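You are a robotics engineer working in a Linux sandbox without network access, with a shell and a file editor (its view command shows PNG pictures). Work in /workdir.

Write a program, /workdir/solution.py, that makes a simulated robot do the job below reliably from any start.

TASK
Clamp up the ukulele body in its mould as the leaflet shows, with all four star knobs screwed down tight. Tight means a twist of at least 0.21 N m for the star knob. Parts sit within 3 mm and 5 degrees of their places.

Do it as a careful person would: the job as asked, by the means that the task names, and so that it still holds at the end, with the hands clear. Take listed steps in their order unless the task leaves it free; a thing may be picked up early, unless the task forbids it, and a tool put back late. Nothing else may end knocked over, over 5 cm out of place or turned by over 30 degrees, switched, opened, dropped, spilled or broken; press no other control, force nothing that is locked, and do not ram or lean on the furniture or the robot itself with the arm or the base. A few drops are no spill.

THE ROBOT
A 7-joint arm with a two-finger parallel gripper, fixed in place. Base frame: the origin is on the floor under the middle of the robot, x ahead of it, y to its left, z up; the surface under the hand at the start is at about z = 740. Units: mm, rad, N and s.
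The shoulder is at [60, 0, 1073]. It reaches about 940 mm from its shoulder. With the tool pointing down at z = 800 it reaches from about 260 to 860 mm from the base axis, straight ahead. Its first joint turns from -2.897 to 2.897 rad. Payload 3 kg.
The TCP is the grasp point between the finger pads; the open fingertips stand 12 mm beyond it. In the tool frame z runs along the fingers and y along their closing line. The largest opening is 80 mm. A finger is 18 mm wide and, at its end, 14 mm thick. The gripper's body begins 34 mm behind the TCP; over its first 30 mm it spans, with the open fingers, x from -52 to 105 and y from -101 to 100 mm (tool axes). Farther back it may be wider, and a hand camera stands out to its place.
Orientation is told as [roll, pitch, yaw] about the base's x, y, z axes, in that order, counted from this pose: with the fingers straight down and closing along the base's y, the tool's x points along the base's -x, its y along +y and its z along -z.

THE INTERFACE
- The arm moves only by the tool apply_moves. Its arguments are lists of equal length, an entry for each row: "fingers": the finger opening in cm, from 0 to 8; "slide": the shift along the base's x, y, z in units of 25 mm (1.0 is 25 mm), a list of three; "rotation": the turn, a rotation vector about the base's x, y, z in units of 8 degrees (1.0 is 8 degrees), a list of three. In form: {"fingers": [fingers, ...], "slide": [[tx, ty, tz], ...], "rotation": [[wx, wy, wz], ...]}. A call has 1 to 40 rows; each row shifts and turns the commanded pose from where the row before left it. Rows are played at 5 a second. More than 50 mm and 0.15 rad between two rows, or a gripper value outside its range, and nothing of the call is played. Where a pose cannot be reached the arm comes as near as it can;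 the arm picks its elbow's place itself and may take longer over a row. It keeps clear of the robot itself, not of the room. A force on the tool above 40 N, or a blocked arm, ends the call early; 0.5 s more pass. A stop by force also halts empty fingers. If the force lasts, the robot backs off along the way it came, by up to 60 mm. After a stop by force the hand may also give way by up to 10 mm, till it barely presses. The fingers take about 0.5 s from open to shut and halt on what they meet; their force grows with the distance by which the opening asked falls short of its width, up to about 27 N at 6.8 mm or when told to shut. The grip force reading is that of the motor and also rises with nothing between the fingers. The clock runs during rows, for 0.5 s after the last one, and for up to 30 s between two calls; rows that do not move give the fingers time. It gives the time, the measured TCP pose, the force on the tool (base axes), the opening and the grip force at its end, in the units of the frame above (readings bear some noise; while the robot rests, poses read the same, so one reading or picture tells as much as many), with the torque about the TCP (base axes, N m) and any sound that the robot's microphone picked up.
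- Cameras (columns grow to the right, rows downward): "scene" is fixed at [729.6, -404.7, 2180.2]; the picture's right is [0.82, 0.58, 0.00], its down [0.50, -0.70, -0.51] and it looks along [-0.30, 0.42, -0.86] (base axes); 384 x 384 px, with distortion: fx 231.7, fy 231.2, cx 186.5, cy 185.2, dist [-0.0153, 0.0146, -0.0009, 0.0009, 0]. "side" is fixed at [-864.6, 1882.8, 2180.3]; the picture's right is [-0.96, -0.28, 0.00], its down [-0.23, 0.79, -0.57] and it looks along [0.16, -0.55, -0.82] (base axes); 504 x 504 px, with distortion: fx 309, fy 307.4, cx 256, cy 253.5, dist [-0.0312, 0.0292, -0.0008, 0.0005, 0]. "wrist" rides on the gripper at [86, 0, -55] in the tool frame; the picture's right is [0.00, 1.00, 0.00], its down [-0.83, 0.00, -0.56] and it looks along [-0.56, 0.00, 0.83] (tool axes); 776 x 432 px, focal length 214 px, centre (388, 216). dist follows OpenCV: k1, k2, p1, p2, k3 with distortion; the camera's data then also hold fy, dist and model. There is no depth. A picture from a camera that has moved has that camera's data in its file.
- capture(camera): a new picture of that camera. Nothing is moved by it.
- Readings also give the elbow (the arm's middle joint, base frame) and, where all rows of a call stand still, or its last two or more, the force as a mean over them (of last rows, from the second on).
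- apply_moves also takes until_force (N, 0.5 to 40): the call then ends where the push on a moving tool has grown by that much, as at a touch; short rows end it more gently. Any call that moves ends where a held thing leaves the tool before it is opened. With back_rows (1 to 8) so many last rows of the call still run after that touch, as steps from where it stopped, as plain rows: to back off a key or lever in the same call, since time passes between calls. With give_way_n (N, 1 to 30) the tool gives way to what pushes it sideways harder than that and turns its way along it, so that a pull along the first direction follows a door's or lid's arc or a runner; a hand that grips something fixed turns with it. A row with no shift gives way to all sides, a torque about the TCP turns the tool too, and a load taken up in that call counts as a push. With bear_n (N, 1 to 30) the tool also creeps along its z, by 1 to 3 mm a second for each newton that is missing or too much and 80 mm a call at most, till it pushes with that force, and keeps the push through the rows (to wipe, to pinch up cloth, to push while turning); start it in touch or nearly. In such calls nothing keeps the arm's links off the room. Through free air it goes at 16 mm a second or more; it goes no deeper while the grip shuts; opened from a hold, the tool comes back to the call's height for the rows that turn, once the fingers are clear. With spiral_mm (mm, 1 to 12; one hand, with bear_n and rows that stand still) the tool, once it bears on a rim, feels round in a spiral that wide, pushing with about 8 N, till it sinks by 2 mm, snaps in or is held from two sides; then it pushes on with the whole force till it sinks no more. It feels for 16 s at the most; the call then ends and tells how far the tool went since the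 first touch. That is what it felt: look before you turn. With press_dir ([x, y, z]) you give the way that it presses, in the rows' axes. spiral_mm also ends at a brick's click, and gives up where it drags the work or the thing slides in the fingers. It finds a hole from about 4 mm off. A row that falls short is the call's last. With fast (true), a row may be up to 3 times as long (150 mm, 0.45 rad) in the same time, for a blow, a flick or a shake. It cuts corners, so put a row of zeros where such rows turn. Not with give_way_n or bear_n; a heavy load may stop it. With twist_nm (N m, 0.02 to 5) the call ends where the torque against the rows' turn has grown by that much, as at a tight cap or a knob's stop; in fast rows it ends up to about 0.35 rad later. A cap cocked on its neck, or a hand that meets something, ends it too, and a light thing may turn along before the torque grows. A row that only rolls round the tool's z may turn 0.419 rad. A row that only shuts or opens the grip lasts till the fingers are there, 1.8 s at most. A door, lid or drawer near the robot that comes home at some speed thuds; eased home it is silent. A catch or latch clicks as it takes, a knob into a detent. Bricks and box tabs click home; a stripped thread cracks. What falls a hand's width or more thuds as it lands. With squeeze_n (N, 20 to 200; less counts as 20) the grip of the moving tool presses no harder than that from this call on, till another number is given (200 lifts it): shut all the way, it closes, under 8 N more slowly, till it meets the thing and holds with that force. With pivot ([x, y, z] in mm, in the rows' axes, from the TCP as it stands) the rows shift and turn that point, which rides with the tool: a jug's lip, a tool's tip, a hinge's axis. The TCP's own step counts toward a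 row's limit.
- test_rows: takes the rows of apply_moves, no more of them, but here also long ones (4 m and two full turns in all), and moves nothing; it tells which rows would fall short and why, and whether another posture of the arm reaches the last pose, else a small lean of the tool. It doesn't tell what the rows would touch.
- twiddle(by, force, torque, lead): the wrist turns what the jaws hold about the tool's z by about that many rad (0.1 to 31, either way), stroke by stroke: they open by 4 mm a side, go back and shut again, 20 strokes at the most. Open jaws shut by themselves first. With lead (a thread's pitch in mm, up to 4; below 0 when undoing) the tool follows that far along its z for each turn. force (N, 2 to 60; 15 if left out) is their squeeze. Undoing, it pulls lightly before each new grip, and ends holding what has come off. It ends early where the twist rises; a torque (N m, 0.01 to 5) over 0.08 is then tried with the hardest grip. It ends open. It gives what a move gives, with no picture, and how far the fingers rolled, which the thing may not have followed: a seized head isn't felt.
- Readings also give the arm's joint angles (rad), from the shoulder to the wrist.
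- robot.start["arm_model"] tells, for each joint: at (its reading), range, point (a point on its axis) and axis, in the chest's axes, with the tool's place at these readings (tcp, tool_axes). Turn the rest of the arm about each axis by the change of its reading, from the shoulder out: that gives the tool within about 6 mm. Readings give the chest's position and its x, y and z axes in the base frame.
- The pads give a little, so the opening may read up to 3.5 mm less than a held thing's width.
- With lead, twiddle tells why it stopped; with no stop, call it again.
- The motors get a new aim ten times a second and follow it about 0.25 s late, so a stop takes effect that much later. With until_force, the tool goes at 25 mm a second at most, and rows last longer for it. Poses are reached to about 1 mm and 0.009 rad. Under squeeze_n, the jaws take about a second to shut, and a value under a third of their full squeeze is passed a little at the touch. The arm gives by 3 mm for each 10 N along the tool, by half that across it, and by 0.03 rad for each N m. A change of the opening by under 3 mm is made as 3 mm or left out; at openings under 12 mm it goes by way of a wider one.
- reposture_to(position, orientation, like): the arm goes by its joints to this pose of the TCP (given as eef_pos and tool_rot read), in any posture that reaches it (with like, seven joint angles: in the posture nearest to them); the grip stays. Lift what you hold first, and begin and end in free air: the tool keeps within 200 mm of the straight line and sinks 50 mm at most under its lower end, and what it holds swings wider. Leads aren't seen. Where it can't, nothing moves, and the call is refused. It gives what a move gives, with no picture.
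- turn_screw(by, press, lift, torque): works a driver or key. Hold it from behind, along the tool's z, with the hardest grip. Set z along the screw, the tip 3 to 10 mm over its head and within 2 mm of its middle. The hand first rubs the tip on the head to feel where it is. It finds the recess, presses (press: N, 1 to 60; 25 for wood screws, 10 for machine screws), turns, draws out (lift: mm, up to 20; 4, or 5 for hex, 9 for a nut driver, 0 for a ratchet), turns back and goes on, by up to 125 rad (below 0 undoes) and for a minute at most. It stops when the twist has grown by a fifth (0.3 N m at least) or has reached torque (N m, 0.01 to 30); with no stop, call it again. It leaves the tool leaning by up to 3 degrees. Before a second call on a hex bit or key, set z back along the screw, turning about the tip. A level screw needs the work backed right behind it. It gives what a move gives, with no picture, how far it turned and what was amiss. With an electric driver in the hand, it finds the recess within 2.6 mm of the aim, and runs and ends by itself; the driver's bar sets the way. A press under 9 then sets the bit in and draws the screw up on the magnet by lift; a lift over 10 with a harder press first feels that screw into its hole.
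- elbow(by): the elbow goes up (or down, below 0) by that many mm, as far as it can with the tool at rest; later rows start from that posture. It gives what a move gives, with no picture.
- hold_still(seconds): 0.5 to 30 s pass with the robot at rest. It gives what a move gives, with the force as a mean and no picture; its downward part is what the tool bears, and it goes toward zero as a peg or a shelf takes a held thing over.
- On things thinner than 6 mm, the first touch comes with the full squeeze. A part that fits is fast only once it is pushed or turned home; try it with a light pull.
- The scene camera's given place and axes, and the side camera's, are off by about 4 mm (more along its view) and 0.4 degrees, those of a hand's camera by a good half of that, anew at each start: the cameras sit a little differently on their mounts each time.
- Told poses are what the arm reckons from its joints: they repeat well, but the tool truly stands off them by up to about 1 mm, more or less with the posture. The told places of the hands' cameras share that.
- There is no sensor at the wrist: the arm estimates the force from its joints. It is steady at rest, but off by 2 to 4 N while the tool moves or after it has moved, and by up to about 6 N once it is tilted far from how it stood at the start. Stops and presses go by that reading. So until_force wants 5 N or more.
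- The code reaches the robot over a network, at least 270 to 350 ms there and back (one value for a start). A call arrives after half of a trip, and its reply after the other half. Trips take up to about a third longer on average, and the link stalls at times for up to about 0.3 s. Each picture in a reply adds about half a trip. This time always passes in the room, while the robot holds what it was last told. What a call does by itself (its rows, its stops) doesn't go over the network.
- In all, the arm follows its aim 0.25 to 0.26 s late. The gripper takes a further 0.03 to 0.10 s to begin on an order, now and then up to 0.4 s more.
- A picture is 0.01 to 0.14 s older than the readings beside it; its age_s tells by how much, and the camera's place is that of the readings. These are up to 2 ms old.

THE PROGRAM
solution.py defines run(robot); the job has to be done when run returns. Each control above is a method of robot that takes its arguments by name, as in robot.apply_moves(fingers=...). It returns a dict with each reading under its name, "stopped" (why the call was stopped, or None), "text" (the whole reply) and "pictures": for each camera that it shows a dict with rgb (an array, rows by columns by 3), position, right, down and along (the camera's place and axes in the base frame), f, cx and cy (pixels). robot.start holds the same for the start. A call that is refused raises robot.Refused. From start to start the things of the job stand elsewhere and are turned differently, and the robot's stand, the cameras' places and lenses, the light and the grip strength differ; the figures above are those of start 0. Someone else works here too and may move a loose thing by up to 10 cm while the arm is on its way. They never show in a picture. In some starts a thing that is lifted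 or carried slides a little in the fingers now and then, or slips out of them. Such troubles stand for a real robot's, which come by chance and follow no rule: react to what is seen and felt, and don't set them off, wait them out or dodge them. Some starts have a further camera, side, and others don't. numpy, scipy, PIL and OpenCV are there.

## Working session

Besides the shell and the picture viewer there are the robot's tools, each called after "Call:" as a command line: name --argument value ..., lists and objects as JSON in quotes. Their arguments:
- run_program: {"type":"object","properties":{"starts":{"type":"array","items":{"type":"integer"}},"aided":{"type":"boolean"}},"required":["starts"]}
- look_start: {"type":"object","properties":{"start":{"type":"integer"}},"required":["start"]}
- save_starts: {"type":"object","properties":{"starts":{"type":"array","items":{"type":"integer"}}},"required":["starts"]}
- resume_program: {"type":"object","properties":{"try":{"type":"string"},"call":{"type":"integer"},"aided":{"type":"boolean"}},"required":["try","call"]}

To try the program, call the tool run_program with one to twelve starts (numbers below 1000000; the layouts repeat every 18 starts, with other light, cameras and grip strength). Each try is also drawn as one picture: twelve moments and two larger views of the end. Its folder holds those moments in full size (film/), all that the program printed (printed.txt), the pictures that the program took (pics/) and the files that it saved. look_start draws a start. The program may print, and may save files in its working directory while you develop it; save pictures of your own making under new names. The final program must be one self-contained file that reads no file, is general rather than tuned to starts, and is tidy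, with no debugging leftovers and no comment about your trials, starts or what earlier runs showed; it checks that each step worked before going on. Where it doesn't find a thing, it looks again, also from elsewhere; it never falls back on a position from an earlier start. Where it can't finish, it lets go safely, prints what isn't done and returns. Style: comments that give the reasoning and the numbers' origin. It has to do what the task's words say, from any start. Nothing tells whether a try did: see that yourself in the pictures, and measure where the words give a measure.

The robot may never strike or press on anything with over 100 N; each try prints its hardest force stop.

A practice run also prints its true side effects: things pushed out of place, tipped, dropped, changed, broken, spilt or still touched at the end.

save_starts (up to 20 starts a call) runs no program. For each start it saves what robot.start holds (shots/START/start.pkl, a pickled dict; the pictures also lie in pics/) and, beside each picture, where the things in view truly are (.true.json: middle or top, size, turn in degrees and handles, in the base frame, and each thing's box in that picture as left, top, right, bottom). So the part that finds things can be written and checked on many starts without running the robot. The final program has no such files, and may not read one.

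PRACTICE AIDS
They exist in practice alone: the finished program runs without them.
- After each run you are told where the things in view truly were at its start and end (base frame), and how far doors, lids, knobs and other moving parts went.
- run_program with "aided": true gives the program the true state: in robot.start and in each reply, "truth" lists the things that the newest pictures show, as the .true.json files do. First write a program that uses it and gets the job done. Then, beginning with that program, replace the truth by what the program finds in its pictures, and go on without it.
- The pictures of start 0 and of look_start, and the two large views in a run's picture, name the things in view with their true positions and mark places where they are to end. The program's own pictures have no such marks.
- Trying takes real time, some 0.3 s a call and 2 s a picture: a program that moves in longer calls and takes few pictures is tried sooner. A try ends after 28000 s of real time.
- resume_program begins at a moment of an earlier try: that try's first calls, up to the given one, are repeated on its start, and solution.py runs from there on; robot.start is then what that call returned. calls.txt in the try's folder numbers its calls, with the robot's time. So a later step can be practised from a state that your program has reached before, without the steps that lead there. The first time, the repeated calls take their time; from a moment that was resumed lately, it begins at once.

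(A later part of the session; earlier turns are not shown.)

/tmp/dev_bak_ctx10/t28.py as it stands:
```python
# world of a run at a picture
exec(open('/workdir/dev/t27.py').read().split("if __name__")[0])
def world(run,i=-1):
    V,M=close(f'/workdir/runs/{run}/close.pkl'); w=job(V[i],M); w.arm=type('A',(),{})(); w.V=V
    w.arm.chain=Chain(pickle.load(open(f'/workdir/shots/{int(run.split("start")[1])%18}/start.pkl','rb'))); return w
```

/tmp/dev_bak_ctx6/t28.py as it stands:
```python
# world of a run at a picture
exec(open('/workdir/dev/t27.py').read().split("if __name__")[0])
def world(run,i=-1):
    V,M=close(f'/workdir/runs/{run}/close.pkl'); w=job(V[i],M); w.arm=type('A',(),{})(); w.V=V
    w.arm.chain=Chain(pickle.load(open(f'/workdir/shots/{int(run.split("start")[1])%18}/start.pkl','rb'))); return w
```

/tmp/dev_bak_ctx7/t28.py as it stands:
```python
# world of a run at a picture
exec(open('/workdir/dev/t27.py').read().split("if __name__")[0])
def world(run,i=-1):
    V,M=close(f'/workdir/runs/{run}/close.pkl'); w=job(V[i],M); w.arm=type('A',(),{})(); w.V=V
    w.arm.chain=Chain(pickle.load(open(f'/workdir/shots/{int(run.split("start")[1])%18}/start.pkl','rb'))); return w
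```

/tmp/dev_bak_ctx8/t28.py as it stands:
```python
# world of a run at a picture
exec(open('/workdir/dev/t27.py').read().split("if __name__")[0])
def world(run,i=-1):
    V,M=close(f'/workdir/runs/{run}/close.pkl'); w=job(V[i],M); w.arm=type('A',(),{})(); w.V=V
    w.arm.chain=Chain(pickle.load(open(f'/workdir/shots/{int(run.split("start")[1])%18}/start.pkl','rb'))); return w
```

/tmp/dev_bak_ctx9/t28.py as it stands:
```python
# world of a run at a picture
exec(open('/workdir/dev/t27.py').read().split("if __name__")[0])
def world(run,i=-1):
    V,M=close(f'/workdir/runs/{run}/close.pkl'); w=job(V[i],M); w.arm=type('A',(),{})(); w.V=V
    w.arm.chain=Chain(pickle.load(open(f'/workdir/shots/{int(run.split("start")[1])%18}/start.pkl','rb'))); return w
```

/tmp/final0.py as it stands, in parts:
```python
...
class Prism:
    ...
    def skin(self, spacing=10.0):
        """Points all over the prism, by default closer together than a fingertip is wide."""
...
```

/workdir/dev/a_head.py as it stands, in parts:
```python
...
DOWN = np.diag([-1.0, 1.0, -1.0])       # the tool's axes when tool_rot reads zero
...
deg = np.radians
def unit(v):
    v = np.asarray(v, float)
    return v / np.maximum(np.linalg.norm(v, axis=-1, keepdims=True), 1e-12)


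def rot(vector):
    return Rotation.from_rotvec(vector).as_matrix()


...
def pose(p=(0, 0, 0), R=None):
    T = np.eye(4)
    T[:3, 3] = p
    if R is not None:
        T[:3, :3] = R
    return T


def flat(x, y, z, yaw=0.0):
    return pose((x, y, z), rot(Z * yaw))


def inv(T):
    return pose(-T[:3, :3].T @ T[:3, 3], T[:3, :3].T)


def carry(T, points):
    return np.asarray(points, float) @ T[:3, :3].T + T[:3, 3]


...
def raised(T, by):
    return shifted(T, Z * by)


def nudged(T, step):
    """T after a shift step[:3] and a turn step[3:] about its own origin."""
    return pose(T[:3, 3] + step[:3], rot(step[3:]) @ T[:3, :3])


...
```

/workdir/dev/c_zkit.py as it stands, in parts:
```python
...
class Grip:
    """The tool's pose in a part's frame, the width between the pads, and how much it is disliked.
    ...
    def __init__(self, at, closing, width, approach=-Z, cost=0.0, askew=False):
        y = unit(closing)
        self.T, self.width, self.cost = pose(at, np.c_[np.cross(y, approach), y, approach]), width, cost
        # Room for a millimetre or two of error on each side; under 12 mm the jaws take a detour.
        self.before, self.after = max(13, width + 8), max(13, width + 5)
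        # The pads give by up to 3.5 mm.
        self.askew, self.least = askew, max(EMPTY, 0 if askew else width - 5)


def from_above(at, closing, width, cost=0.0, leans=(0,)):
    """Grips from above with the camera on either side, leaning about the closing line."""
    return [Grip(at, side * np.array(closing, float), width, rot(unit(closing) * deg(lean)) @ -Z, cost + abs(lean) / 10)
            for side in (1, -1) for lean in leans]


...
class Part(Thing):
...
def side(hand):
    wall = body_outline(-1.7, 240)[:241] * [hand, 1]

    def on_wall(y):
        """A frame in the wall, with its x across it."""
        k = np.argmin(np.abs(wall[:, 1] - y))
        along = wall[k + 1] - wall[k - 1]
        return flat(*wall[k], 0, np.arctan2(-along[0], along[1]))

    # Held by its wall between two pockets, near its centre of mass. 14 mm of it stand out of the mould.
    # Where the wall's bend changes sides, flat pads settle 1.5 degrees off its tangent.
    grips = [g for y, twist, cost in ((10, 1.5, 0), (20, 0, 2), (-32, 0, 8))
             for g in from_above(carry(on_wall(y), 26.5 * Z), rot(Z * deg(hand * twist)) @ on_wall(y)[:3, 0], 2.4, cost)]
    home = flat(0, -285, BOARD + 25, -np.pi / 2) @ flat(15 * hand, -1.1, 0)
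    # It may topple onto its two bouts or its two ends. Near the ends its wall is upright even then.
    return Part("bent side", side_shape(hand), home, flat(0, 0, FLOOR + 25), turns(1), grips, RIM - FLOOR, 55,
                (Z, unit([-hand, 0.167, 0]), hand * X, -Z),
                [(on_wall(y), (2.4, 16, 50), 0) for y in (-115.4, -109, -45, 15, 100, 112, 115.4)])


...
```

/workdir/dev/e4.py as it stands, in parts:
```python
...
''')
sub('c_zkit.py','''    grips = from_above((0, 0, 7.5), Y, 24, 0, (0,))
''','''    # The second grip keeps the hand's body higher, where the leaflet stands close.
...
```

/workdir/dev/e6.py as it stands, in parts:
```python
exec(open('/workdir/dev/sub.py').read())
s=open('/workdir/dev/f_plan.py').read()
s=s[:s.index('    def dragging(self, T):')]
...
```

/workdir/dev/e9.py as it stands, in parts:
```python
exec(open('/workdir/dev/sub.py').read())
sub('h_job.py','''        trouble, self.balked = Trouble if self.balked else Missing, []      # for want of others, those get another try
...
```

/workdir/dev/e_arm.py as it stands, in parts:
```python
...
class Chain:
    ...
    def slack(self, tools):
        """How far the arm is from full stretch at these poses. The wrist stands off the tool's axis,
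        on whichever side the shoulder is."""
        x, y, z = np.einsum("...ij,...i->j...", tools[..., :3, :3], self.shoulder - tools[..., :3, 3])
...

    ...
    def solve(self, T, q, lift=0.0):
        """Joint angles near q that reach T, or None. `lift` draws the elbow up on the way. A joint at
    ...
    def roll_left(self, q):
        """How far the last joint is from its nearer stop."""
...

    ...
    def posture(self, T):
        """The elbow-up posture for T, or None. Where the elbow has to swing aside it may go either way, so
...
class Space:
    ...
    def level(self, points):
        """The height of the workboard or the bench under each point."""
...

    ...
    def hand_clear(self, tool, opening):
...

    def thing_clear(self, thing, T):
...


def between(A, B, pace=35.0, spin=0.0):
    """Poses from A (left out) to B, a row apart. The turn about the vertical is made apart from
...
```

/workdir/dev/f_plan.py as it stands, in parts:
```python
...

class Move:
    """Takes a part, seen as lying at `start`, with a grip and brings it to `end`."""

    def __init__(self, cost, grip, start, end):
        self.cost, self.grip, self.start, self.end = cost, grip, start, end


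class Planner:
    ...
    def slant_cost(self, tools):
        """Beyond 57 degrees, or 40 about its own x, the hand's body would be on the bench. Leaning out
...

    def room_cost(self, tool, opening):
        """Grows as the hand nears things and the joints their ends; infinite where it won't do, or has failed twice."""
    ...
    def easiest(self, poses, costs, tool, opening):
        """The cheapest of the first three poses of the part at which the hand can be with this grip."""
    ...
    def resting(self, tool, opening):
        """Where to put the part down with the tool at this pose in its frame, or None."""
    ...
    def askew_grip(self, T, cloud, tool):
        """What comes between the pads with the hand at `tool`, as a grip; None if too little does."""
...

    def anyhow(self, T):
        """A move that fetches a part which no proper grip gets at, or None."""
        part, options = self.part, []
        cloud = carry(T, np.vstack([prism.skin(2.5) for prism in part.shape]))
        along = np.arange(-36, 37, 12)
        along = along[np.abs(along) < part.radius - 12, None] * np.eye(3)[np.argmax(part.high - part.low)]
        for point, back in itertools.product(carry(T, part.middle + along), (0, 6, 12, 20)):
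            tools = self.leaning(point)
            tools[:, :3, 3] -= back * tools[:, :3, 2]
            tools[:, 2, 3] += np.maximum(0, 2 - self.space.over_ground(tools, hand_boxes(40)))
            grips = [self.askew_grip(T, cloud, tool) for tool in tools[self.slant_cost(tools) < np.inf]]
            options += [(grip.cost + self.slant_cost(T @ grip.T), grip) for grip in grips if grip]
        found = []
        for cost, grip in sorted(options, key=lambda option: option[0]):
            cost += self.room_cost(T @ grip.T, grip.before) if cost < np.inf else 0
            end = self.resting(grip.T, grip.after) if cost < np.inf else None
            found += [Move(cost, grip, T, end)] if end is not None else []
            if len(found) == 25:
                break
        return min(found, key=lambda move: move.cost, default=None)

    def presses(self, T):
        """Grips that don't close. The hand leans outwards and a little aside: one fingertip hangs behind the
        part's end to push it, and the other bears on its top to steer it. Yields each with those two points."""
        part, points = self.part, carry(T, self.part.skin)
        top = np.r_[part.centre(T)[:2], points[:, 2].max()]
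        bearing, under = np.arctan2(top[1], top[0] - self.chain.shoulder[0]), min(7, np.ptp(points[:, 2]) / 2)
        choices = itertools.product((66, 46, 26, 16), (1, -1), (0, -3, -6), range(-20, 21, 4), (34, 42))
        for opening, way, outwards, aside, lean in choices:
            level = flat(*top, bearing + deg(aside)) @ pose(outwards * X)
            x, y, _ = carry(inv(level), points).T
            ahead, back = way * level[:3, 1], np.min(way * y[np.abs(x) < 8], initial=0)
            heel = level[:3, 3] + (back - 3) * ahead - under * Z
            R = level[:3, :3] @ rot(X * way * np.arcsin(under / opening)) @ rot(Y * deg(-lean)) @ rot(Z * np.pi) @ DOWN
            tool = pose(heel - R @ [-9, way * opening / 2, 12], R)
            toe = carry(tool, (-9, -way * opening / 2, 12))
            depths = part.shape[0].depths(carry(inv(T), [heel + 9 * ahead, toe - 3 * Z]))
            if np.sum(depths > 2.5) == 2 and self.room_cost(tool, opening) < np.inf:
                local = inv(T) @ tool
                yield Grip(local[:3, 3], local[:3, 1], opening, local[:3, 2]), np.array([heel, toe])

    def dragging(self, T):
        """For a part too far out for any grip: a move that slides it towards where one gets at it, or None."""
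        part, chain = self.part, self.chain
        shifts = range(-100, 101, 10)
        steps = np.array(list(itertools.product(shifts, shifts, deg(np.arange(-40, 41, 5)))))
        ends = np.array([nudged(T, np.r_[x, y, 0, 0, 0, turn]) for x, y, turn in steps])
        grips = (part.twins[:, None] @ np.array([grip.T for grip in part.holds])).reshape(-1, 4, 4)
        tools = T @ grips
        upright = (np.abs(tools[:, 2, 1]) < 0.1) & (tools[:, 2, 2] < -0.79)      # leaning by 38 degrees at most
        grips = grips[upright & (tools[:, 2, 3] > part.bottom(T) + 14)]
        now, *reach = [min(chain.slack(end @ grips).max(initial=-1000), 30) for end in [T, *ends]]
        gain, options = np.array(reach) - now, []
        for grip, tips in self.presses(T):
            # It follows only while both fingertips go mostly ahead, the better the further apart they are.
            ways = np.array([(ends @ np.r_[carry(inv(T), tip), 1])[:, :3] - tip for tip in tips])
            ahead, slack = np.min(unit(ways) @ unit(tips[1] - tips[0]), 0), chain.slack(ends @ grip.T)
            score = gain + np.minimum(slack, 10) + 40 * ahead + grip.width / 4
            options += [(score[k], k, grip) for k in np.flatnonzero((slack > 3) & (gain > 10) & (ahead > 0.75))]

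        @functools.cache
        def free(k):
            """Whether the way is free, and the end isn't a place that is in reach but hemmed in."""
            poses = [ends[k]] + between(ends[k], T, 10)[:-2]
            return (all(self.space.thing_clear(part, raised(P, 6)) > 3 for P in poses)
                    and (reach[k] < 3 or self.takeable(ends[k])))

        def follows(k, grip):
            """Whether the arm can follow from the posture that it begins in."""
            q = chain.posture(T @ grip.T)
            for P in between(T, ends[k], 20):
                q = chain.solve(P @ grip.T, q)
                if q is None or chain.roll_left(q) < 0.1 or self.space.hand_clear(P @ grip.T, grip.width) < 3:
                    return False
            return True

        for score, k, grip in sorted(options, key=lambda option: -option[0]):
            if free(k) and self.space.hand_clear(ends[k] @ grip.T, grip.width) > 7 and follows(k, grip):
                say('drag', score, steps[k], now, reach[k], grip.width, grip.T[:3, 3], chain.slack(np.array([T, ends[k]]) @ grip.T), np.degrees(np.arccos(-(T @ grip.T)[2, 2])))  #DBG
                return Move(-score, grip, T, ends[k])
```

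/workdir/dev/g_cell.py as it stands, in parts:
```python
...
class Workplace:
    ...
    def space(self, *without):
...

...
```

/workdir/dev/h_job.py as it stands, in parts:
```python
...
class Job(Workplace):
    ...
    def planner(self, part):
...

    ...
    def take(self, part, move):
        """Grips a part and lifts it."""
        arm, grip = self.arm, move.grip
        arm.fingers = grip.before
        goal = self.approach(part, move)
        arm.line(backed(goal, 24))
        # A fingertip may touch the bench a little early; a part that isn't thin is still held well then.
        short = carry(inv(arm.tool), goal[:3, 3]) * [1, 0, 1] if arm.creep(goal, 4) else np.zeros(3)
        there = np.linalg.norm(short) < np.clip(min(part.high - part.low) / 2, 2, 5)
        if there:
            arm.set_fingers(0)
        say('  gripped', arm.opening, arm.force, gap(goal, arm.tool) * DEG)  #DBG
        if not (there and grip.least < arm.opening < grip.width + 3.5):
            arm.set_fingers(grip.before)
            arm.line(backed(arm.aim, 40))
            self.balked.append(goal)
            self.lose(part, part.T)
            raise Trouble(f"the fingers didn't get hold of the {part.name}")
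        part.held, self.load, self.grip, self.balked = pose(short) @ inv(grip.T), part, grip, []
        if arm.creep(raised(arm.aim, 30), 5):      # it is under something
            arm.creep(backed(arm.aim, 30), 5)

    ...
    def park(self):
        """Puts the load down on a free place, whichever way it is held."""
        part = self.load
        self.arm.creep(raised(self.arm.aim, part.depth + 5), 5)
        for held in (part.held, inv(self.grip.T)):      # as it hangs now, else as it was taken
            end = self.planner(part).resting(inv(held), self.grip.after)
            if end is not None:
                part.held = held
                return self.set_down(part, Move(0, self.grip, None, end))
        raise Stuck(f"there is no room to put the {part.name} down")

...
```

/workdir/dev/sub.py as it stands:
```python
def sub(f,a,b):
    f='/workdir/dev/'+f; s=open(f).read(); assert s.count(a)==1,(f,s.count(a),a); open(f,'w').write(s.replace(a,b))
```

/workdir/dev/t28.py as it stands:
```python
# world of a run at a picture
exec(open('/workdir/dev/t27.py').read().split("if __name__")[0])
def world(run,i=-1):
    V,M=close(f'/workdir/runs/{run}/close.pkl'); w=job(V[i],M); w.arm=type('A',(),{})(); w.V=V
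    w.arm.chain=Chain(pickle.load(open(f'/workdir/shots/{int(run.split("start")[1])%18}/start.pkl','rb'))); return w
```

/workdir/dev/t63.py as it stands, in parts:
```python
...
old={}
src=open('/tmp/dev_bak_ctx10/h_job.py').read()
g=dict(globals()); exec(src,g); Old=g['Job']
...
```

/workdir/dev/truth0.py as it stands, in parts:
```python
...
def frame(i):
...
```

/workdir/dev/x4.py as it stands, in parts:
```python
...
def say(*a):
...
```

```bash
cd /workdir && cut -c1-170 runs/043_start121/log.txt | head -40; cat dev/t60.py; cat dev/old_drag.txt | head -70
```

```text
[1 c161 166s]   held [-0.09  0.16  0.15] [ 0.44  2.67 -0.93] 0.89 2.1
[1 c163 168s]   set down None [0.5 1.1 2.9] [-0.4   0.21  0.46  0.14 -0.14 -0.24]
[2 c167 170s]   refit bent side [-0.07  0.16  0.79  0.08 -0.1  -0.16] 0.9
[2 c167 178s] plan bent side stops 0 cost 2.42 grip [63.8   9.69 26.5 ] [-0.84  0.55 -0.  ] tilt [0. 0.]
[3 c170 181s]   refit bent side [-1.8   0.83  1.5  -0.74 -0.11 -1.27] 0.66
[3 c173 183s]   gripped 2.1 [0.1 0.2 1.5] [ 0.13  0.15  0.61 -0.01 -0.09 -0.42]
[4 c177 186s]   held [-0.    0.26 -0.98] [ 0.07  1.14 -0.05] 0.91 2.1
[4 c177 186s]   mould [0.52 0.38 0.43] [ 0.04  0.12 -0.07] 0.9
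[5 c181 189s]   held [-0.    0.01  0.08] [0.01 0.08 0.04] 0.93 2.1
[5 c181 189s]   enter 0 None [0.2 0.7 2.2] heights -4.89 -4.05 [-0.    0.45 31.16 -0.13 -0.22 -0.07]
[5 c182 190s]   down None [-0.9  1.2  1.3] [ 0.23  0.6   1.04  0.3  -0.09 -0.12]
[6 c187 192s]   refit bent side [-0.29  0.8  -0.39 -0.08 -0.07 -0.01] 0.82
[6 c187 192s]   refit bent side [-0.2   0.15 -1.55 -0.54 -0.36 -0.04] 0.85
[6 c187 193s] == bent side 0.82 0.85 [-0.29  0.8  -0.39 -0.08 -0.07 -0.01] [-0.26  0.83 -0.62 -0.21 -0.2  -0.04]
[6 c187 201s] plan bent side stops 0 cost 1.88 grip [-63.8    9.69  26.5 ] [-0.84 -0.55 -0.  ] tilt [0. 0.]
[7 c190 204s]   refit bent side [ 0.41  0.47  0.94  0.1  -0.08  0.15] 0.88
[7 c193 205s]   gripped 2.1 [ 0.5 -0.3  1.6] [ 0.14 -0.7  -0.19 -0.21  0.08 -0.  ]
[8 c197 210s]   held [0.03 0.01 2.44] [-0.14 -0.92  0.  ] 0.89 2.1
[8 c197 210s]   mould [0.05 0.98 0.16] [-0.08 -0.03  0.05] 0.97
[9 c203 216s]   held [-0.05  0.04  0.15] [ 0.15  0.22 -0.07] 0.85 2.1
[9 c203 216s]   enter 0 None [-1.8 -0.3  2.1] heights -5.33 -3.09 [ 0.06 -0.21 31.82 -0.44 -0.31 -0.18]
[9 c204 217s]   down None [-2.2  0.   2.4] [ 0.11 -0.17  1.32 -0.37 -0.41 -0.18]
[10 c208 219s]   refit bent side [ 0.25 -0.28 -0.28 -0.03  0.02 -0.19] 0.8
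[10 c208 219s]   refit bent side [-0.42 -0.09 -1.88  0.16  0.49  0.03] 0.85
[10 c208 219s] == bent side 0.8 0.85 [ 0.25 -0.28 -0.28 -0.03  0.02 -0.19] [ 0.19 -0.26 -0.56 -0.22  0.08 -0.15]
[10 c208 221s] plan neck block stops 0 cost 2.18 grip [ 0.  -4.5 26.5] [1. 0. 0.] tilt [0. 0.]
[11 c211 223s]   refit neck block [-0.32  0.67  0.33 -0.11 -0.21  0.22] 0.98
[11 c214 224s]   gripped 43.4 [0.7 0.2 1.2] [-0.01  0.06 -0.31 -0.11 -0.01 -0.26]
[12 c218 228s]   held [ 1.27  0.2  -1.17] [-0.25 -0.71  0.46] 0.89 43.4
[12 c218 228s]   mould [-0.07  0.83  0.04] [-0.15 -0.09 -0.05] 0.98
[13 c222 231s]   held [-0.06 -0.12  0.13] [-0.21  0.17  0.26] 0.91 43.4
[13 c222 231s]   enter 0 None [-0.9  0.9  2.1] heights -4.38 -4.16 [ 0.47  0.15  9.73 -0.51  0.03 -0.26]
[13 c223 232s]   down None [-0.2  0.7  1.3] [ 0.4   0.13  0.39 -0.11  0.26  0.14]
[14 c227 233s]   refit neck block [ 0.36 -0.11 -0.07  0.   -0.02  0.33] 0.95
[14 c227 234s]   refit neck block [-0.36 -0.18 -0.5   0.18  0.57  1.26] 0.96
[14 c227 234s] == neck block 0.95 0.96 [ 0.36 -0.11 -0.07  0.   -0.02  0.33] [ 0.05 -0.05 -0.12  0.06  0.83  1.41]
exec(open("/workdir/dev/t28.py").read())
w=world('036_start67',38)
for k,p in enumerate(w.parts): p.done=k<4
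p=w.parts[4]; w.balked=[]; w.load=None
pl=w.planner(p); T=p.T; ch=w.arm.chain
grips = (p.twins[:, None] @ np.array([grip.T for grip in p.holds])).reshape(-1, 4, 4); tools=T@grips
grips=grips[(np.abs(tools[:, 2, 1]) < 0.1) & (tools[:, 2, 2] < -0.79)& (tools[:, 2, 3] > p.bottom(T) + 14)]
P_=[(g,t) for g,t in pl.presses(p.T) if carry(inv(p.T),t)[0,0]<0]
for st in ((0,70,10),(0,70,15),(0,70,20),(0,70,25),(0,100,10),(0,100,15),(0,100,20),(0,100,25),(-10,100,15),(30,70,-30),(20,70,-40),(10,40,-40),(30,100,-40)):
    E=nudged(T,np.r_[st[0],st[1],0,0,0,deg(st[2])]); a=pl.anyhow(E)
    print(st,'reach',ch.slack(E@grips).max().round(1),'clear',round(float(pl.space.thing_clear(p,raised(E,6))),1),'takeable',pl.takeable(E),'anyhow',a and (round(a.cost,1),a.grip.T[:3,3]),[(g.width,round(float(ch.slack(E@g.T))),round(float(pl.space.hand_clear(E@g.T,g.width))),round(float(ch.posture(E@g.T)[6]),2)) for g,t in P_ if ch.posture(E@g.T) is not None][:4])

    def dragging(self, T, opening):
        """For a long part that lies crosswise and too far out for any grip: the hand's pose with both
        fingertips on its top, and the part's poses on a way that brings an end of it within reach."""
        part, chain = self.part, self.chain
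        if part.high[0] - part.low[0] < opening + 28 or np.abs(T[2, 1:3]).max() < 0.995:
            return None
        across = np.cross(T[:3, 0], Z)
        across *= np.sign(across @ (T[:3, 3] - chain.shoulder))
        # The hand leans as far out as gains reach, and touches with the lower edge of its fingertips.
        R = rot(Z * np.arctan2(across[1], across[0])) @ rot(Y * deg(-46)) @ rot(Z * np.pi) @ DOWN
        hand = pose([*T[:2, 3], carry(T, part.skin)[:, 2].max()] - R @ [-9, 0, 12], R)
        grips = (part.twins[:, None] @ np.array([grip.T for grip in part.holds])).reshape(-1, 4, 4)
        _, rolled, down = (T @ grips)[:, 2, :3].T
        grips = grips[(np.abs(rolled) < 0.1) & (down < -0.69) & (self.space.over_ground(T @ grips, hand_boxes(40)) > 1)]
        steps = itertools.product(range(-90, 91, 10), range(-90, 91, 10), deg(np.arange(-60, 61, 15)))
        ends = [(chain.slack(end @ grips).max(initial=-np.inf), end)
                for end in (nudged(T, np.r_[x, y, 0, 0, 0, turn]) for x, y, turn in steps)]
        for slack, end in sorted(ends, key=lambda found: -found[0]):
            way = between(T, end, 6)
            if (slack > chain.slack(T @ grips).max(initial=np.inf * -1) + 10 and chain.slack(np.array(way) @ inv(T) @ hand).min() > 5
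                    and all(self.space.thing_clear(part, raised(P, 5)) > 4 for P in way[::-1])
                    and all(self.room_cost(P @ inv(T) @ hand, opening) < np.inf for P in way[::-4] + [T])):
                return hand, way
```

```bash
cd /workdir && for s in 13 31 49 85; do echo "-- $s"; grep "drag \|dragged\|found waist\|plan waist\|leaflet\|TROUBLE" runs/042_start$s/log.txt | cut -c1-175 | head -12; done; cat > dev/t64.py <<'P'
exec(open("/workdir/dev/t28.py").read())
w=world('036_start67',38)
for k,p in enumerate(w.parts): p.done=k<4
p=w.parts[4]; w.balked=[]; w.load=None
pl=w.planner(p); T0=p.T; ch=w.arm.chain; M=w.mould.T
def at(x,y,a):
    L=inv(M)@T0; a0=np.arctan2(L[1,0],L[0,0])%np.pi
    return M@pose((x,y,L[2,3]),rot(Z*(deg(a)-a0))@L[:3,:3])
def best(T):
    starts=T@p.twins; out=[]
    for g in p.holds:
        c,s=pl.easiest(starts,pl.slant_cost(starts@g.T),g.T,g.before)
        if s is not None: out.append((c+g.cost,ch.slack(s@g.T)))
    return f'{len(out):2d}/{min(out)[0]:4.1f}/{max(o[1] for o in out):2.0f}' if out else '     .    '
if __name__=='__main__':
  for a in map(int,sys.argv[1].split(',')):
    print('angle',a,' x=',[255,262,269,276,283])
    for y in (-260,-240,-220,-200,-180):
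        print(y,' | '.join(best(at(x,y,a)) if pl.space.thing_clear(p,raised(at(x,y,a),6))>0 else '     X    ' for x in (255,262,269,276,283)),flush=True)
P
(python3 dev/t64.py 90,110,130 > /tmp/o0 & python3 dev/t64.py 100,120,140 > /tmp/o1; wait; cat /tmp/o0 /tmp/o1)
```

```text
-- 13
[10 c30 35s] leaflet (array([304.16,   6.36]), np.float64(2.2521911006833544))
[14 c42 146s] found waist spreader 0.91 at [ 266.4 -320.1  749.3] up [ 0.  1. -0.] x [0.27 0.96 0.  ]
[38 c145 412s] drag 141.39 [  0.   100.     0.52] -83.77 -2.76 66 [-20.26  20.66  -5.8 ] [ 9.58 24.29] 42.36
[38 c145 412s] plan waist spreader stops dragging cost -141.39 grip [-20.26  20.66  -5.8 ] [-0.97 -0.11 -0.21] tilt [42.36 42.36]
[39 c151 418s]   dragged [-2.4 -2.3  6.6] [-0.93 -2.43 -0.46  0.21 -0.42 -0.51] [-0.69  1.48  0.72  0.96 -0.57  0.25 -3.41]
[42 c162 435s] found waist spreader 0.87 at [ 261.9 -223.3  749.3] up [ 0.  1. -0.] x [0.11 0.99 0.  ]
[42 c162 441s] plan waist spreader stops anyhow cost 13.67 grip [36.74 13.97 -1.37] [ 0.46 -0.21 -0.86] tilt [32.56 32.56]
[48 c187 477s] found waist spreader 0.91 at [ -93.3 -270.3  762. ] up [-0.  1. -0.] x [ 0.85  0.52 -0.  ]
[48 c187 481s] plan waist spreader stops 2 cost 13.26 grip [ 1.76 -7.08  0.  ] [-0. -0. -1.] tilt [36. 54.]
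[51 c203 504s] plan waist spreader stops 1 cost 5.38 grip [-1.76  0.    8.43] [0. 1. 0.] tilt [54. 36.]
[54 c219 518s] plan waist spreader stops 0 cost 1.73 grip [ 0.  0. 12.] [0. 1. 0.] tilt [0. 0.]
-- 31
[10 c32 42s] leaflet (array([304.47,   6.46]), np.float64(2.2705593187202764))
[14 c44 156s] found waist spreader 0.98 at [ 266.4 -319.8  749.3] up [0. 1. 0.] x [0.27 0.96 0.  ]
[39 c160 425s] drag 140.99 [  0.   100.     0.52] -83.64 -3.03 66 [-20.28  20.66  -5.71] [ 9.99 24.65] 42.36
[39 c160 425s] plan waist spreader stops dragging cost -140.99 grip [-20.28  20.66  -5.71] [-0.97 -0.11 -0.21] tilt [42.36 42.36]
[40 c166 430s]   dragged [-1.6 -0.9  4.4] [-1.59 -2.76 -0.46  0.61 -0.1   0.08] [-0.73  1.53  0.83  0.94 -0.73  0.3  -3.36]
[43 c177 451s] found waist spreader 0.96 at [ 267.2 -224.5  749.3] up [0. 1. 0.] x [-0.01  1.    0.  ]
[43 c177 469s] drag 84.36 [10.   70.    0.17] -40.64 -22.37 66 [-20.75  20.7   -2.96] [20.93 21.21] 34.48
[43 c177 469s] plan waist spreader stops dragging cost -84.36 grip [-20.75  20.7   -2.96] [-0.98 -0.11 -0.18] tilt [34.48 34.48]
[44 c185 478s]   dragged [-2.  -3.8  7.4] [-0.34 -0.94 -0.1   0.28 -0.1   0.06] [-0.39  1.34  0.35  0.95 -0.08  0.34 -3.44]
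[47 c196 500s] found waist spreader 0.97 at [ 275.5 -156.4  749.3] up [0. 1. 0.] x [-0.11  0.99  0.  ]
[47 c196 510s] TROUBLE can't get a grip on the waist spreader 79.9 [ 236.83 -136.26  867.9 ] 9, 0.855, 0.349, 1.096, 0.208] | elbow: [380.0, -16.0, 1134.0] | chest position: [
[50 c205 532s] found waist spreader 0.96 at [ 275.4 -156.4  749.3] up [0. 1. 0.] x [-0.11  0.99  0.  ]
-- 49
[10 c30 34s] leaflet (array([304.33,   6.48]), np.float64(2.3330382501691878))
[14 c42 148s] found waist spreader 0.98 at [ 266.  -320.2  749.3] up [-0.  1. -0.] x [ 0.27  0.96 -0.  ]
[37 c145 409s] drag 137.82 [-10.   100.     0.44] -84.17 -6.26 66 [-19.96  20.66  -7.27] [10.69 36.72] 42.36
[37 c145 409s] plan waist spreader stops dragging cost -137.82 grip [-19.96  20.66  -7.27] [-0.98 -0.11 -0.14] tilt [42.36 42.36]
[38 c151 414s]   dragged [ 2.9 -4.8  3.3] [-1.51 -3.19 -0.06  0.56 -0.68 -0.33] [-0.7   1.4   0.64  1.1  -0.46  0.16 -3.42]
[41 c162 437s] found waist spreader 0.95 at [ 251.1 -224.6  749.3] up [-0.  1. -0.] x [ 0.1  1.  -0. ]
[41 c162 451s] drag 86.79 [ 0.   20.    0.17] -37.12 -14.08 66 [-20.7   20.7   -2.29] [37.5  36.45] 34.48
[41 c162 451s] plan waist spreader stops dragging cost -86.79 grip [-20.7   20.7   -2.29] [-0.98 -0.11 -0.14] tilt [34.48 34.48]
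[42 c170 459s]   dragged [ 0.2 -6.8  4.8] [ 0.88 -1.14 -0.1   0.8  -0.14  0.44] [-0.5   1.27  0.37  1.09 -0.12  0.27 -3.42]
[45 c181 479s] found waist spreader 0.94 at [ 249.  -205.   749.3] up [-0.  1. -0.] x [ 0.07  1.   -0.  ]
[45 c181 496s] TROUBLE can't get a grip on the waist spreader 80.0 [ 214.92 -182.49  864.7 ] 1, 1.011, 0.386, 1.026, 0.175] | elbow: [375.0, -23.2, 1158.1] | chest position: [
[48 c190 518s] found waist spreader 0.94 at [ 249.1 -205.1  749.3] up [-0.  1. -0.] x [ 0.07  1.   -0.  ]
-- 85
[10 c30 39s] leaflet (array([304.1 ,   6.35]), np.float64(2.263711878775841))
[14 c42 153s] found waist spreader 0.97 at [ 265.8 -319.7  749.3] up [ 0.  1. -0.] x [0.27 0.96 0.  ]
[40 c164 448s] drag 141.02 [  0.   100.     0.52] -83.34 -2.69 66 [-20.28  20.66  -5.71] [10.25 24.94] 42.36
[40 c164 448s] plan waist spreader stops dragging cost -141.02 grip [-20.28  20.66  -5.71] [-0.97 -0.11 -0.21] tilt [42.36 42.36]
[41 c170 454s]   dragged [ 1.7 -1.8  4.4] [-0.9  -2.69 -0.86  0.47 -0.32  0.21] [-0.71  1.5   0.77  0.95 -0.62  0.27 -3.4 ]
[44 c181 476s] found waist spreader 0.97 at [ 265.1 -224.6  749.3] up [ 0.  1. -0.] x [-0.01  1.    0.  ]
[44 c181 483s] TROUBLE can't get a grip on the waist spreader 80.1 [ 235.79 -186.69  867.9 ] 97, 0.581, 0.138, 1.23, 0.616] | elbow: [380.9, -57.1, 1090.9] | chest position: [
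[47 c190 507s] found waist spreader 0.97 at [ 265.4 -224.7  749.3] up [ 0.  1. -0.] x [-0.01  1.    0.  ]
[47 c190 512s] TROUBLE can't get a grip on the waist spreader 80.1 [ 226.89 -202.38  868.3 ] 115, 0.82, 0.08, 1.094, 0.297] | elbow: [374.9, -62.1, 1131.9] | chest position: [
[50 c199 535s] found waist spreader 0.98 at [ 265.4 -224.5  749.3] up [ 0.  1. -0.] x [-0.  1.  0.]
[50 c199 545s] TROUBLE can't get a grip on the waist spreader 80.1 [ 229.79 -198.28  868.9 ] 6, 0.763, 0.058, 1.129, 0.412] | elbow: [377.1, -61.2, 1123.1] | chest position: [
[53 c208 565s] found waist spreader 0.97 at [ 265.4 -224.7  749.3] up [ 0.  1. -0.] x [-0.01  1.    0.  ]
angle 90  x= [255, 262, 269, 276, 283]
-260      .     |      .     |      .     |      .     |      .    
-240      .     |      .     |      .     |      .     |      .    
-220      .     |      .     |      .     |      .     |      .    
-200      .     |      .     |      .     |      .     |      .    
-180      .     |      .     |      .     |      .     |      .    
angle 110  x= [255, 262, 269, 276, 283]
-260      X     |      .     |      .     |      .     |      .    
-240      X     |      .     |      .     |      .     |      .    
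-220      X     |      .     |      .     |      .     |      .    
-200      X     |      .     |      .     |      .     |      .    
-180      X     |      .     |      .     |      .     |      .    
angle 130  x= [255, 262, 269, 276, 283]
-260      X     |      X     |      X     |      .     |      .    
-240      X     |      X     |      X     |      .     |      .    
-220      X     |      X     |      X     |      .     |      .    
-200      X     |      X     |      X     |      .     |      .    
-180      X     |      X     |      X     |      .     |      X    
angle 100  x= [255, 262, 269, 276, 283]
-260      .     |      .     |      .     |      .     |      .    
-240      .     |      .     |      .     |      .     |      .    
-220      .     |      .     |      .     |      .     |      .    
-200      .     |      .     |      .     |      .     |      .    
-180      .     |      .     |      .     |      .     |      .    
angle 120  x= [255, 262, 269, 276, 283]
-260      X     |      X     |      .     |      .     |      .    
-240      X     |      X     |      .     |      .     |      .    
-220      X     |      X     |      .     |      .     |      .    
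-200      X     |      X     |      .     |      .     |      .    
-180      X     |      X     |      .     |      .     |      .    
angle 140  x= [255, 262, 269, 276, 283]
-260      X     |      X     |      X     |      X     |  8/ 3.9/17
-240      X     |      X     |      X     |      X     |      .    
-220      X     |      X     |      X     |      X     |      .    
-200      X     |      X     |      X     |      X     |      .    
-180      X     |      X     |      X     |      X     |      X    
```

```bash
cd /workdir && cat > dev/t65.py <<'P'
src=open("/workdir/dev/t64.py").read().split("if __name__")[0]; exec(src)
cloud0=np.vstack([pr.skin(2.5) for pr in p.shape])
def twists(T,verbose=False):
    out=[]; axis=T[:3,0]*np.sign(T[:3,0]@M[:3,1]); top=carry(T,p.skin)[:,2].max(); cloud=carry(T,cloud0)
    for s,th,lean,roll in itertools.product(range(-12,37,6),range(30,66,5),(30,38,46),(0,8)):
        f=rot(Z*deg(th))@-axis; pt=T[:3,3]+s*axis
        R=rot(Z*np.arctan2(f[1],f[0]))@rot(Y*deg(-lean))@rot(Z*np.pi)@DOWN
        R=rot(f*deg(roll))@R
        for eng in (12,8):   # lower edge of the tips this far under the top
          for back in (6,12):
            tool=pose(np.r_[pt[:2]-back*f[:2],top-eng]-R@[-9,0,12],R)
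            if ch.slack(tool)<3: continue
            x,y,z=carry(inv(tool),cloud).T
            passed=(np.abs(x)<11)&(z<14)
            tool=tool@pose(Y*(y[passed].min()+y[passed].max())/2); op=np.ptp(y[passed])+8
            if op>80 or ch.slack(tool)<3: continue
            loc=carry(inv(T),carry(inv(inv(tool)),np.c_[x,y-(y[passed].min()+y[passed].max())/2,z][passed]))
            if np.abs(loc[:,0]).max()>47: continue
            c=pl.room_cost(tool,op)
            if c<np.inf: out.append((round(c,1),round(float(ch.slack(tool))),s,th,lean,roll,eng,back,round(op),round(float(pl.space.hand_clear(tool,op)),1)))
    return sorted(out)
if __name__=='__main__':
  for a in map(int,sys.argv[1].split(',')):
    print('angle',a,' x=',[255,262,269,276,283])
    for y in (-280,-260,-240,-220):
        R=[twists(at(x,y,a)) for x in (255,262,269,276,283)]
        print(y,' | '.join(f'{len(r)} {r[0] if r else ""}'.replace(' ','',0).replace(', ',',') for r in R),flush=True)
P
(python3 dev/t65.py 82 > /tmp/o0 & python3 dev/t65.py 90 > /tmp/o1; wait; cat /tmp/o0 /tmp/o1) 2>&1 | sed 's/np.float64//g'
```

```text
angle 82  x= [255, 262, 269, 276, 283]
-280 0  | 0  | 1 ((4.0),5,6,50,38,0,8,6,70,1.1) | 15 ((1.9),7,6,45,38,8,8,12,60,3.9) | 3 ((2.6),4,-12,55,38,8,8,12,79,3.9)
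-260 0  | 0  | 0  | 22 ((2.1),5,-12,55,38,0,8,6,80,3.4) | 12 ((2.1),6,-6,50,38,8,8,12,67,4.7)
-240 0  | 0  | 0  | 3 ((2.8),5,-12,45,30,8,8,12,62,1.8) | 5 ((1.8),4,-12,55,30,8,8,12,77,4.3)
-220 0  | 0  | 0  | 0  | 0 
angle 90  x= [255, 262, 269, 276, 283]
-280 0  | 0  | 30 ((1.9),13,0,55,38,0,8,6,80,3.3) | 71 ((1.8),5,0,35,38,8,8,12,52,4.9) | 18 ((1.7),7,-6,55,38,8,8,12,77,4.3)
-260 0  | 0  | 23 ((1.9),17,0,55,38,0,8,6,80,3.3) | 97 ((1.6),9,0,50,38,0,8,6,70,7.8) | 31 ((1.9),3,0,55,30,8,8,12,79,4.1)
-240 0  | 0  | 6 ((2.0),19,-12,55,38,0,8,6,80,2.8) | 40 ((1.7),6,-12,40,30,8,8,12,55,5.0) | 18 ((1.7),7,-6,55,30,8,8,12,79,4.2)
-220 0  | 0  | 0  | 3 ((2.0),15,-6,55,30,8,8,6,79,2.6) | 2 ((2.4),8,-6,55,30,8,8,6,79,3.1)
```

```bash
cd /workdir && cat > /tmp/e.py <<'P'
exec(open('dev/sub.py').read())
sub('c_zkit.py','''    grips = [g for y, twist, cost in ((10, 1.5, 0), (20, 0, 2), (-32, 0, 8))
             for g in from_above(carry(on_wall(y), 26.5 * Z), rot(Z * deg(hand * twist)) @ on_wall(y)[:3, 0], 2.4, cost)]
''','''    grips = [g for y, twist, cost in ((10, deg(1.5) * hand, 0), (20, 0, 2), (-32, 0, 8))
             for g in from_above(carry(on_wall(y), 26.5 * Z), rot(Z * twist) @ on_wall(y)[:3, 0], 2.4, cost)]
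''')
sub('c_zkit.py','''        # Room for a millimetre or two of error''','''        self.held = inv(self.T)      # the part's pose in the tool's frame once the jaws are shut
        # Room for a millimetre or two of error''')
sub('h_job.py',"pose(short) @ inv(grip.T), part, grip, []","pose(short) @ grip.held, part, grip, []")
sub('h_job.py',"for held in (part.held, inv(self.grip.T)):","for held in (part.held, self.grip.held):")
s=open('dev/f_plan.py').read()
a=s.index('    def anyhow(self, T):'); 
new='''    def wrenches(self, T):
        """Grips for a long brick that lies crosswise and far out. The hand leans outwards and goes round it
        at a slant, and the jaws turn it square to them as they shut."""
        size, up, grips = self.part.high - self.part.low, T[2, :3].round(), []
        if size[0] < 90 or not self.part.faces or np.abs(T[2, 1:3]).max() < 0.995:
            return []
        top, width = pose(up * size / 2, np.c_[X, np.cross(up, X), up]), np.abs(np.cross(up, X)) @ size
        slants = [way * deg(angle) for way in (1, -1) for angle in range(25, 56, 5)]
        for end, along, slant, lean, under in itertools.product((0, np.pi), range(-18, 19, 6), slants, (30, 38, 46),
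                                                                (5, 8, 12)):
            # At the level of the part's top, a leaning finger is 2 to 2.6 times as broad as it reaches under it.
            opening = (width + 2.6 * under * abs(np.sin(slant))) / np.cos(slant) + 8
            if opening < 80 and abs(along) + abs(np.sin(slant)) * opening / 2 + under < size[0] / 2:
                hand = pose(-under * Z, outstretched(lean)) @ pose((9, 0, -12))
                square = top @ flat(along, 0, 0, end) @ hand
                grip = Grip(square[:3, 3], square[:3, 1], width, square[:3, 2], 16 / under + abs(slant))
                grip.T, grip.before = top @ flat(along, 0, 0, end + slant) @ hand, opening
                grips.append(grip)
        return grips

    def swings(self, T, grip):
        """Whether the part has room to turn as the jaws shut on it."""
        return self.space.thing_clear(self.part, raised(T @ grip.T @ grip.held, 6)) > 1

'''
s=s[:a]+new+s[a:]
s=s.replace('''        part, options = self.part, []
        cloud = carry(T, np.vstack([prism.skin(2.5) for prism in part.shape]))
''','''        part, grips = self.part, [grip for grip in self.wrenches(T) if self.swings(T, grip)]
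        cloud = carry(T, np.vstack([prism.skin(2.5) for prism in part.shape]))
''')
s=s.replace('''            grips = [self.askew_grip(T, cloud, tool) for tool in tools[self.slant_cost(tools) < np.inf]]
            options += [(grip.cost + self.slant_cost(T @ grip.T), grip) for grip in grips if grip]
        found = []
''','''            grips += [self.askew_grip(T, cloud, tool) for tool in tools[self.slant_cost(tools) < np.inf]]
        options, found = [(grip.cost + self.slant_cost(T @ grip.T), grip) for grip in grips if grip], []
''')
s=s.replace("end = self.resting(grip.T, grip.after) if cost < np.inf else None","end = self.resting(inv(grip.held), grip.after) if cost < np.inf else None")
s=s.replace("R = level[:3, :3] @ rot(X * way * np.arcsin(under / opening)) @ rot(Y * deg(-lean)) @ rot(Z * np.pi) @ DOWN","R = level[:3, :3] @ rot(X * way * np.arcsin(under / opening)) @ outstretched(lean)")
s=s.replace('''class Move:
''','''def outstretched(lean):
    """The hand leaning by so many degrees to point along +x, camera up. The lower edge of its fingertips
    is then at x = -9, z = 12 in the tool's frame."""
    return rot(Y * deg(-lean)) @ rot(Z * np.pi) @ DOWN


class Move:
''')
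a=s.index('    def dragging(self, T):')
s=s[:a]+'''    def dragging(self, T):
        """For a part too far out for any grip: a move that slides it to where many get at it, or None."""
        part, chain, shifts = self.part, self.chain, range(-100, 101, 5)
        steps = np.array([(x, y, 0, 0, 0, deg(turn)) for x in shifts for y in shifts for turn in range(-30, 31, 10)])
        aims, grips = np.array([nudged(T, step) for step in steps]), part.holds + self.wrenches(T)
        tools = np.array([grip.T for grip in grips])

        @functools.cache
        def ease(k):
            """How many grips get at the part afterwards, if its way is free. It turns half as far as the hand."""
            end = nudged(T, steps[k] * [1, 1, 1, 1, 1, 0.5])
            if any(self.space.thing_clear(part, raised(P, 6)) < 3 for P in [end] + between(end, T, 10)[:-2]):
                return 0
            return sum(self.space.hand_clear(end @ tools[g], grips[g].before) > 2 and self.swings(end, grips[g])
                       for g in np.flatnonzero(self.slant_cost(end @ tools) < np.inf))

        def follows(k, grip):
            """Whether the arm can follow from the posture that it begins in."""
            q = chain.posture(T @ grip.T)
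            for P in between(T, aims[k], 20):
                q = chain.solve(P @ grip.T, q)
                if q is None or chain.roll_left(q) < 0.1 or self.space.hand_clear(P @ grip.T, grip.width) < 5:
                    return False
            return True

        options = []
        for grip, tips in self.presses(T):
            # It follows only while both fingertips go mostly ahead, the better the further apart they are.
            ways = np.array([(aims @ np.r_[carry(inv(T), tip), 1])[:, :3] - tip for tip in tips])
            ahead, slack = np.min(unit(ways) @ unit(tips[1] - tips[0]), 0), chain.slack(aims @ grip.T)
            score = np.minimum(slack, 10) + 40 * ahead + grip.width / 4
            options += [(score[k] + 10 * np.log(ease(k)), k, grip)
                        for k in np.flatnonzero((slack > 3) & (ahead > 0.75)) if ease(k)]
        for score, k, grip in sorted(options, key=lambda option: -option[0]):
            if follows(k, grip):
                say('drag', score, steps[k] * DEG, ease(k), ease.cache_info(), grip.width, grip.T[:3, 3], chain.slack(np.array([T, aims[k]]) @ grip.T), np.degrees(np.arccos(-(T @ grip.T)[2, 2])))  #DBG
                return Move(-score, grip, T, aims[k])

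'''
open('dev/f_plan.py','w').write(s)
P
python3 /tmp/e.py; cat > dev/t66.py <<'P'
src=open("/workdir/dev/t64.py").read().split("if __name__")[0]; exec(src)
cv2.setNumThreads(1)
if sys.argv[1]=='d':
    t=time.time(); print(len(p.holds),len(pl.wrenches(T0))); m=pl.dragging(T0); print(time.time()-t)
else:
  for a in (80,86,92):
    for y in (-285,-265,-245):
        o=[]
        for x in (266,271,276,281,286):
            T=at(x,y,a); W=[g for g in pl.wrenches(T) if pl.slant_cost(T@g.T)<np.inf and pl.swings(T,g)]
            C=[(g.cost+pl.slant_cost(T@g.T)+pl.room_cost(T@g.T,g.before),float(ch.slack(T@g.T))) for g in W]; C=[c for c in C if c[0]<np.inf]
            o.append(f'{len(C):3d} {min(C)[0]:.1f} s{min(C)[1]:2.0f}' if C else '     .     ')
        print(a,y,' | '.join(o),flush=True)
P
(python3 dev/t66.py d > /tmp/o0 & python3 dev/t66.py g > /tmp/o1; wait; cat /tmp/o0 /tmp/o1) 2>&1 | sed 's/np.float64//g'
```

```text
1458 1404
drag 96.42156054950755 [ 15.  85.   0.   0.   0. -10.] 22 CacheInfo(hits=52050, misses=3137, maxsize=None, currsize=3137) 66 [-19.58  20.7   -5.25] [ 0.78 17.93] 34.476186972748344
63.83312797546387
80 -285   3 6.9 s 4 |   2 6.7 s 2 |      .      |      .      |      .     
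80 -265   2 7.1 s12 |   2 6.5 s 7 |   2 7.6 s 2 |      .      |      .     
80 -245   1 7.4 s 5 |      .      |   1 7.3 s 4 |      .      |      .     
86 -285   4 6.4 s10 |   7 5.4 s 4 |   1 6.5 s 3 |      .      |      .     
86 -265   5 6.4 s 3 |   7 5.3 s 9 |   7 5.3 s 6 |   1 7.2 s 3 |      .     
86 -245   2 6.9 s 7 |   1 6.7 s 5 |      .      |      .      |      .     
92 -285  10 6.1 s15 |  11 5.1 s 6 |   8 5.5 s 4 |      .      |      .     
92 -265   9 6.0 s 8 |  13 5.0 s10 |  15 5.2 s 8 |   9 5.6 s 2 |      .     
92 -245   2 7.5 s12 |   4 6.1 s 8 |   2 6.3 s 2 |   2 7.4 s 8 |      .     
```

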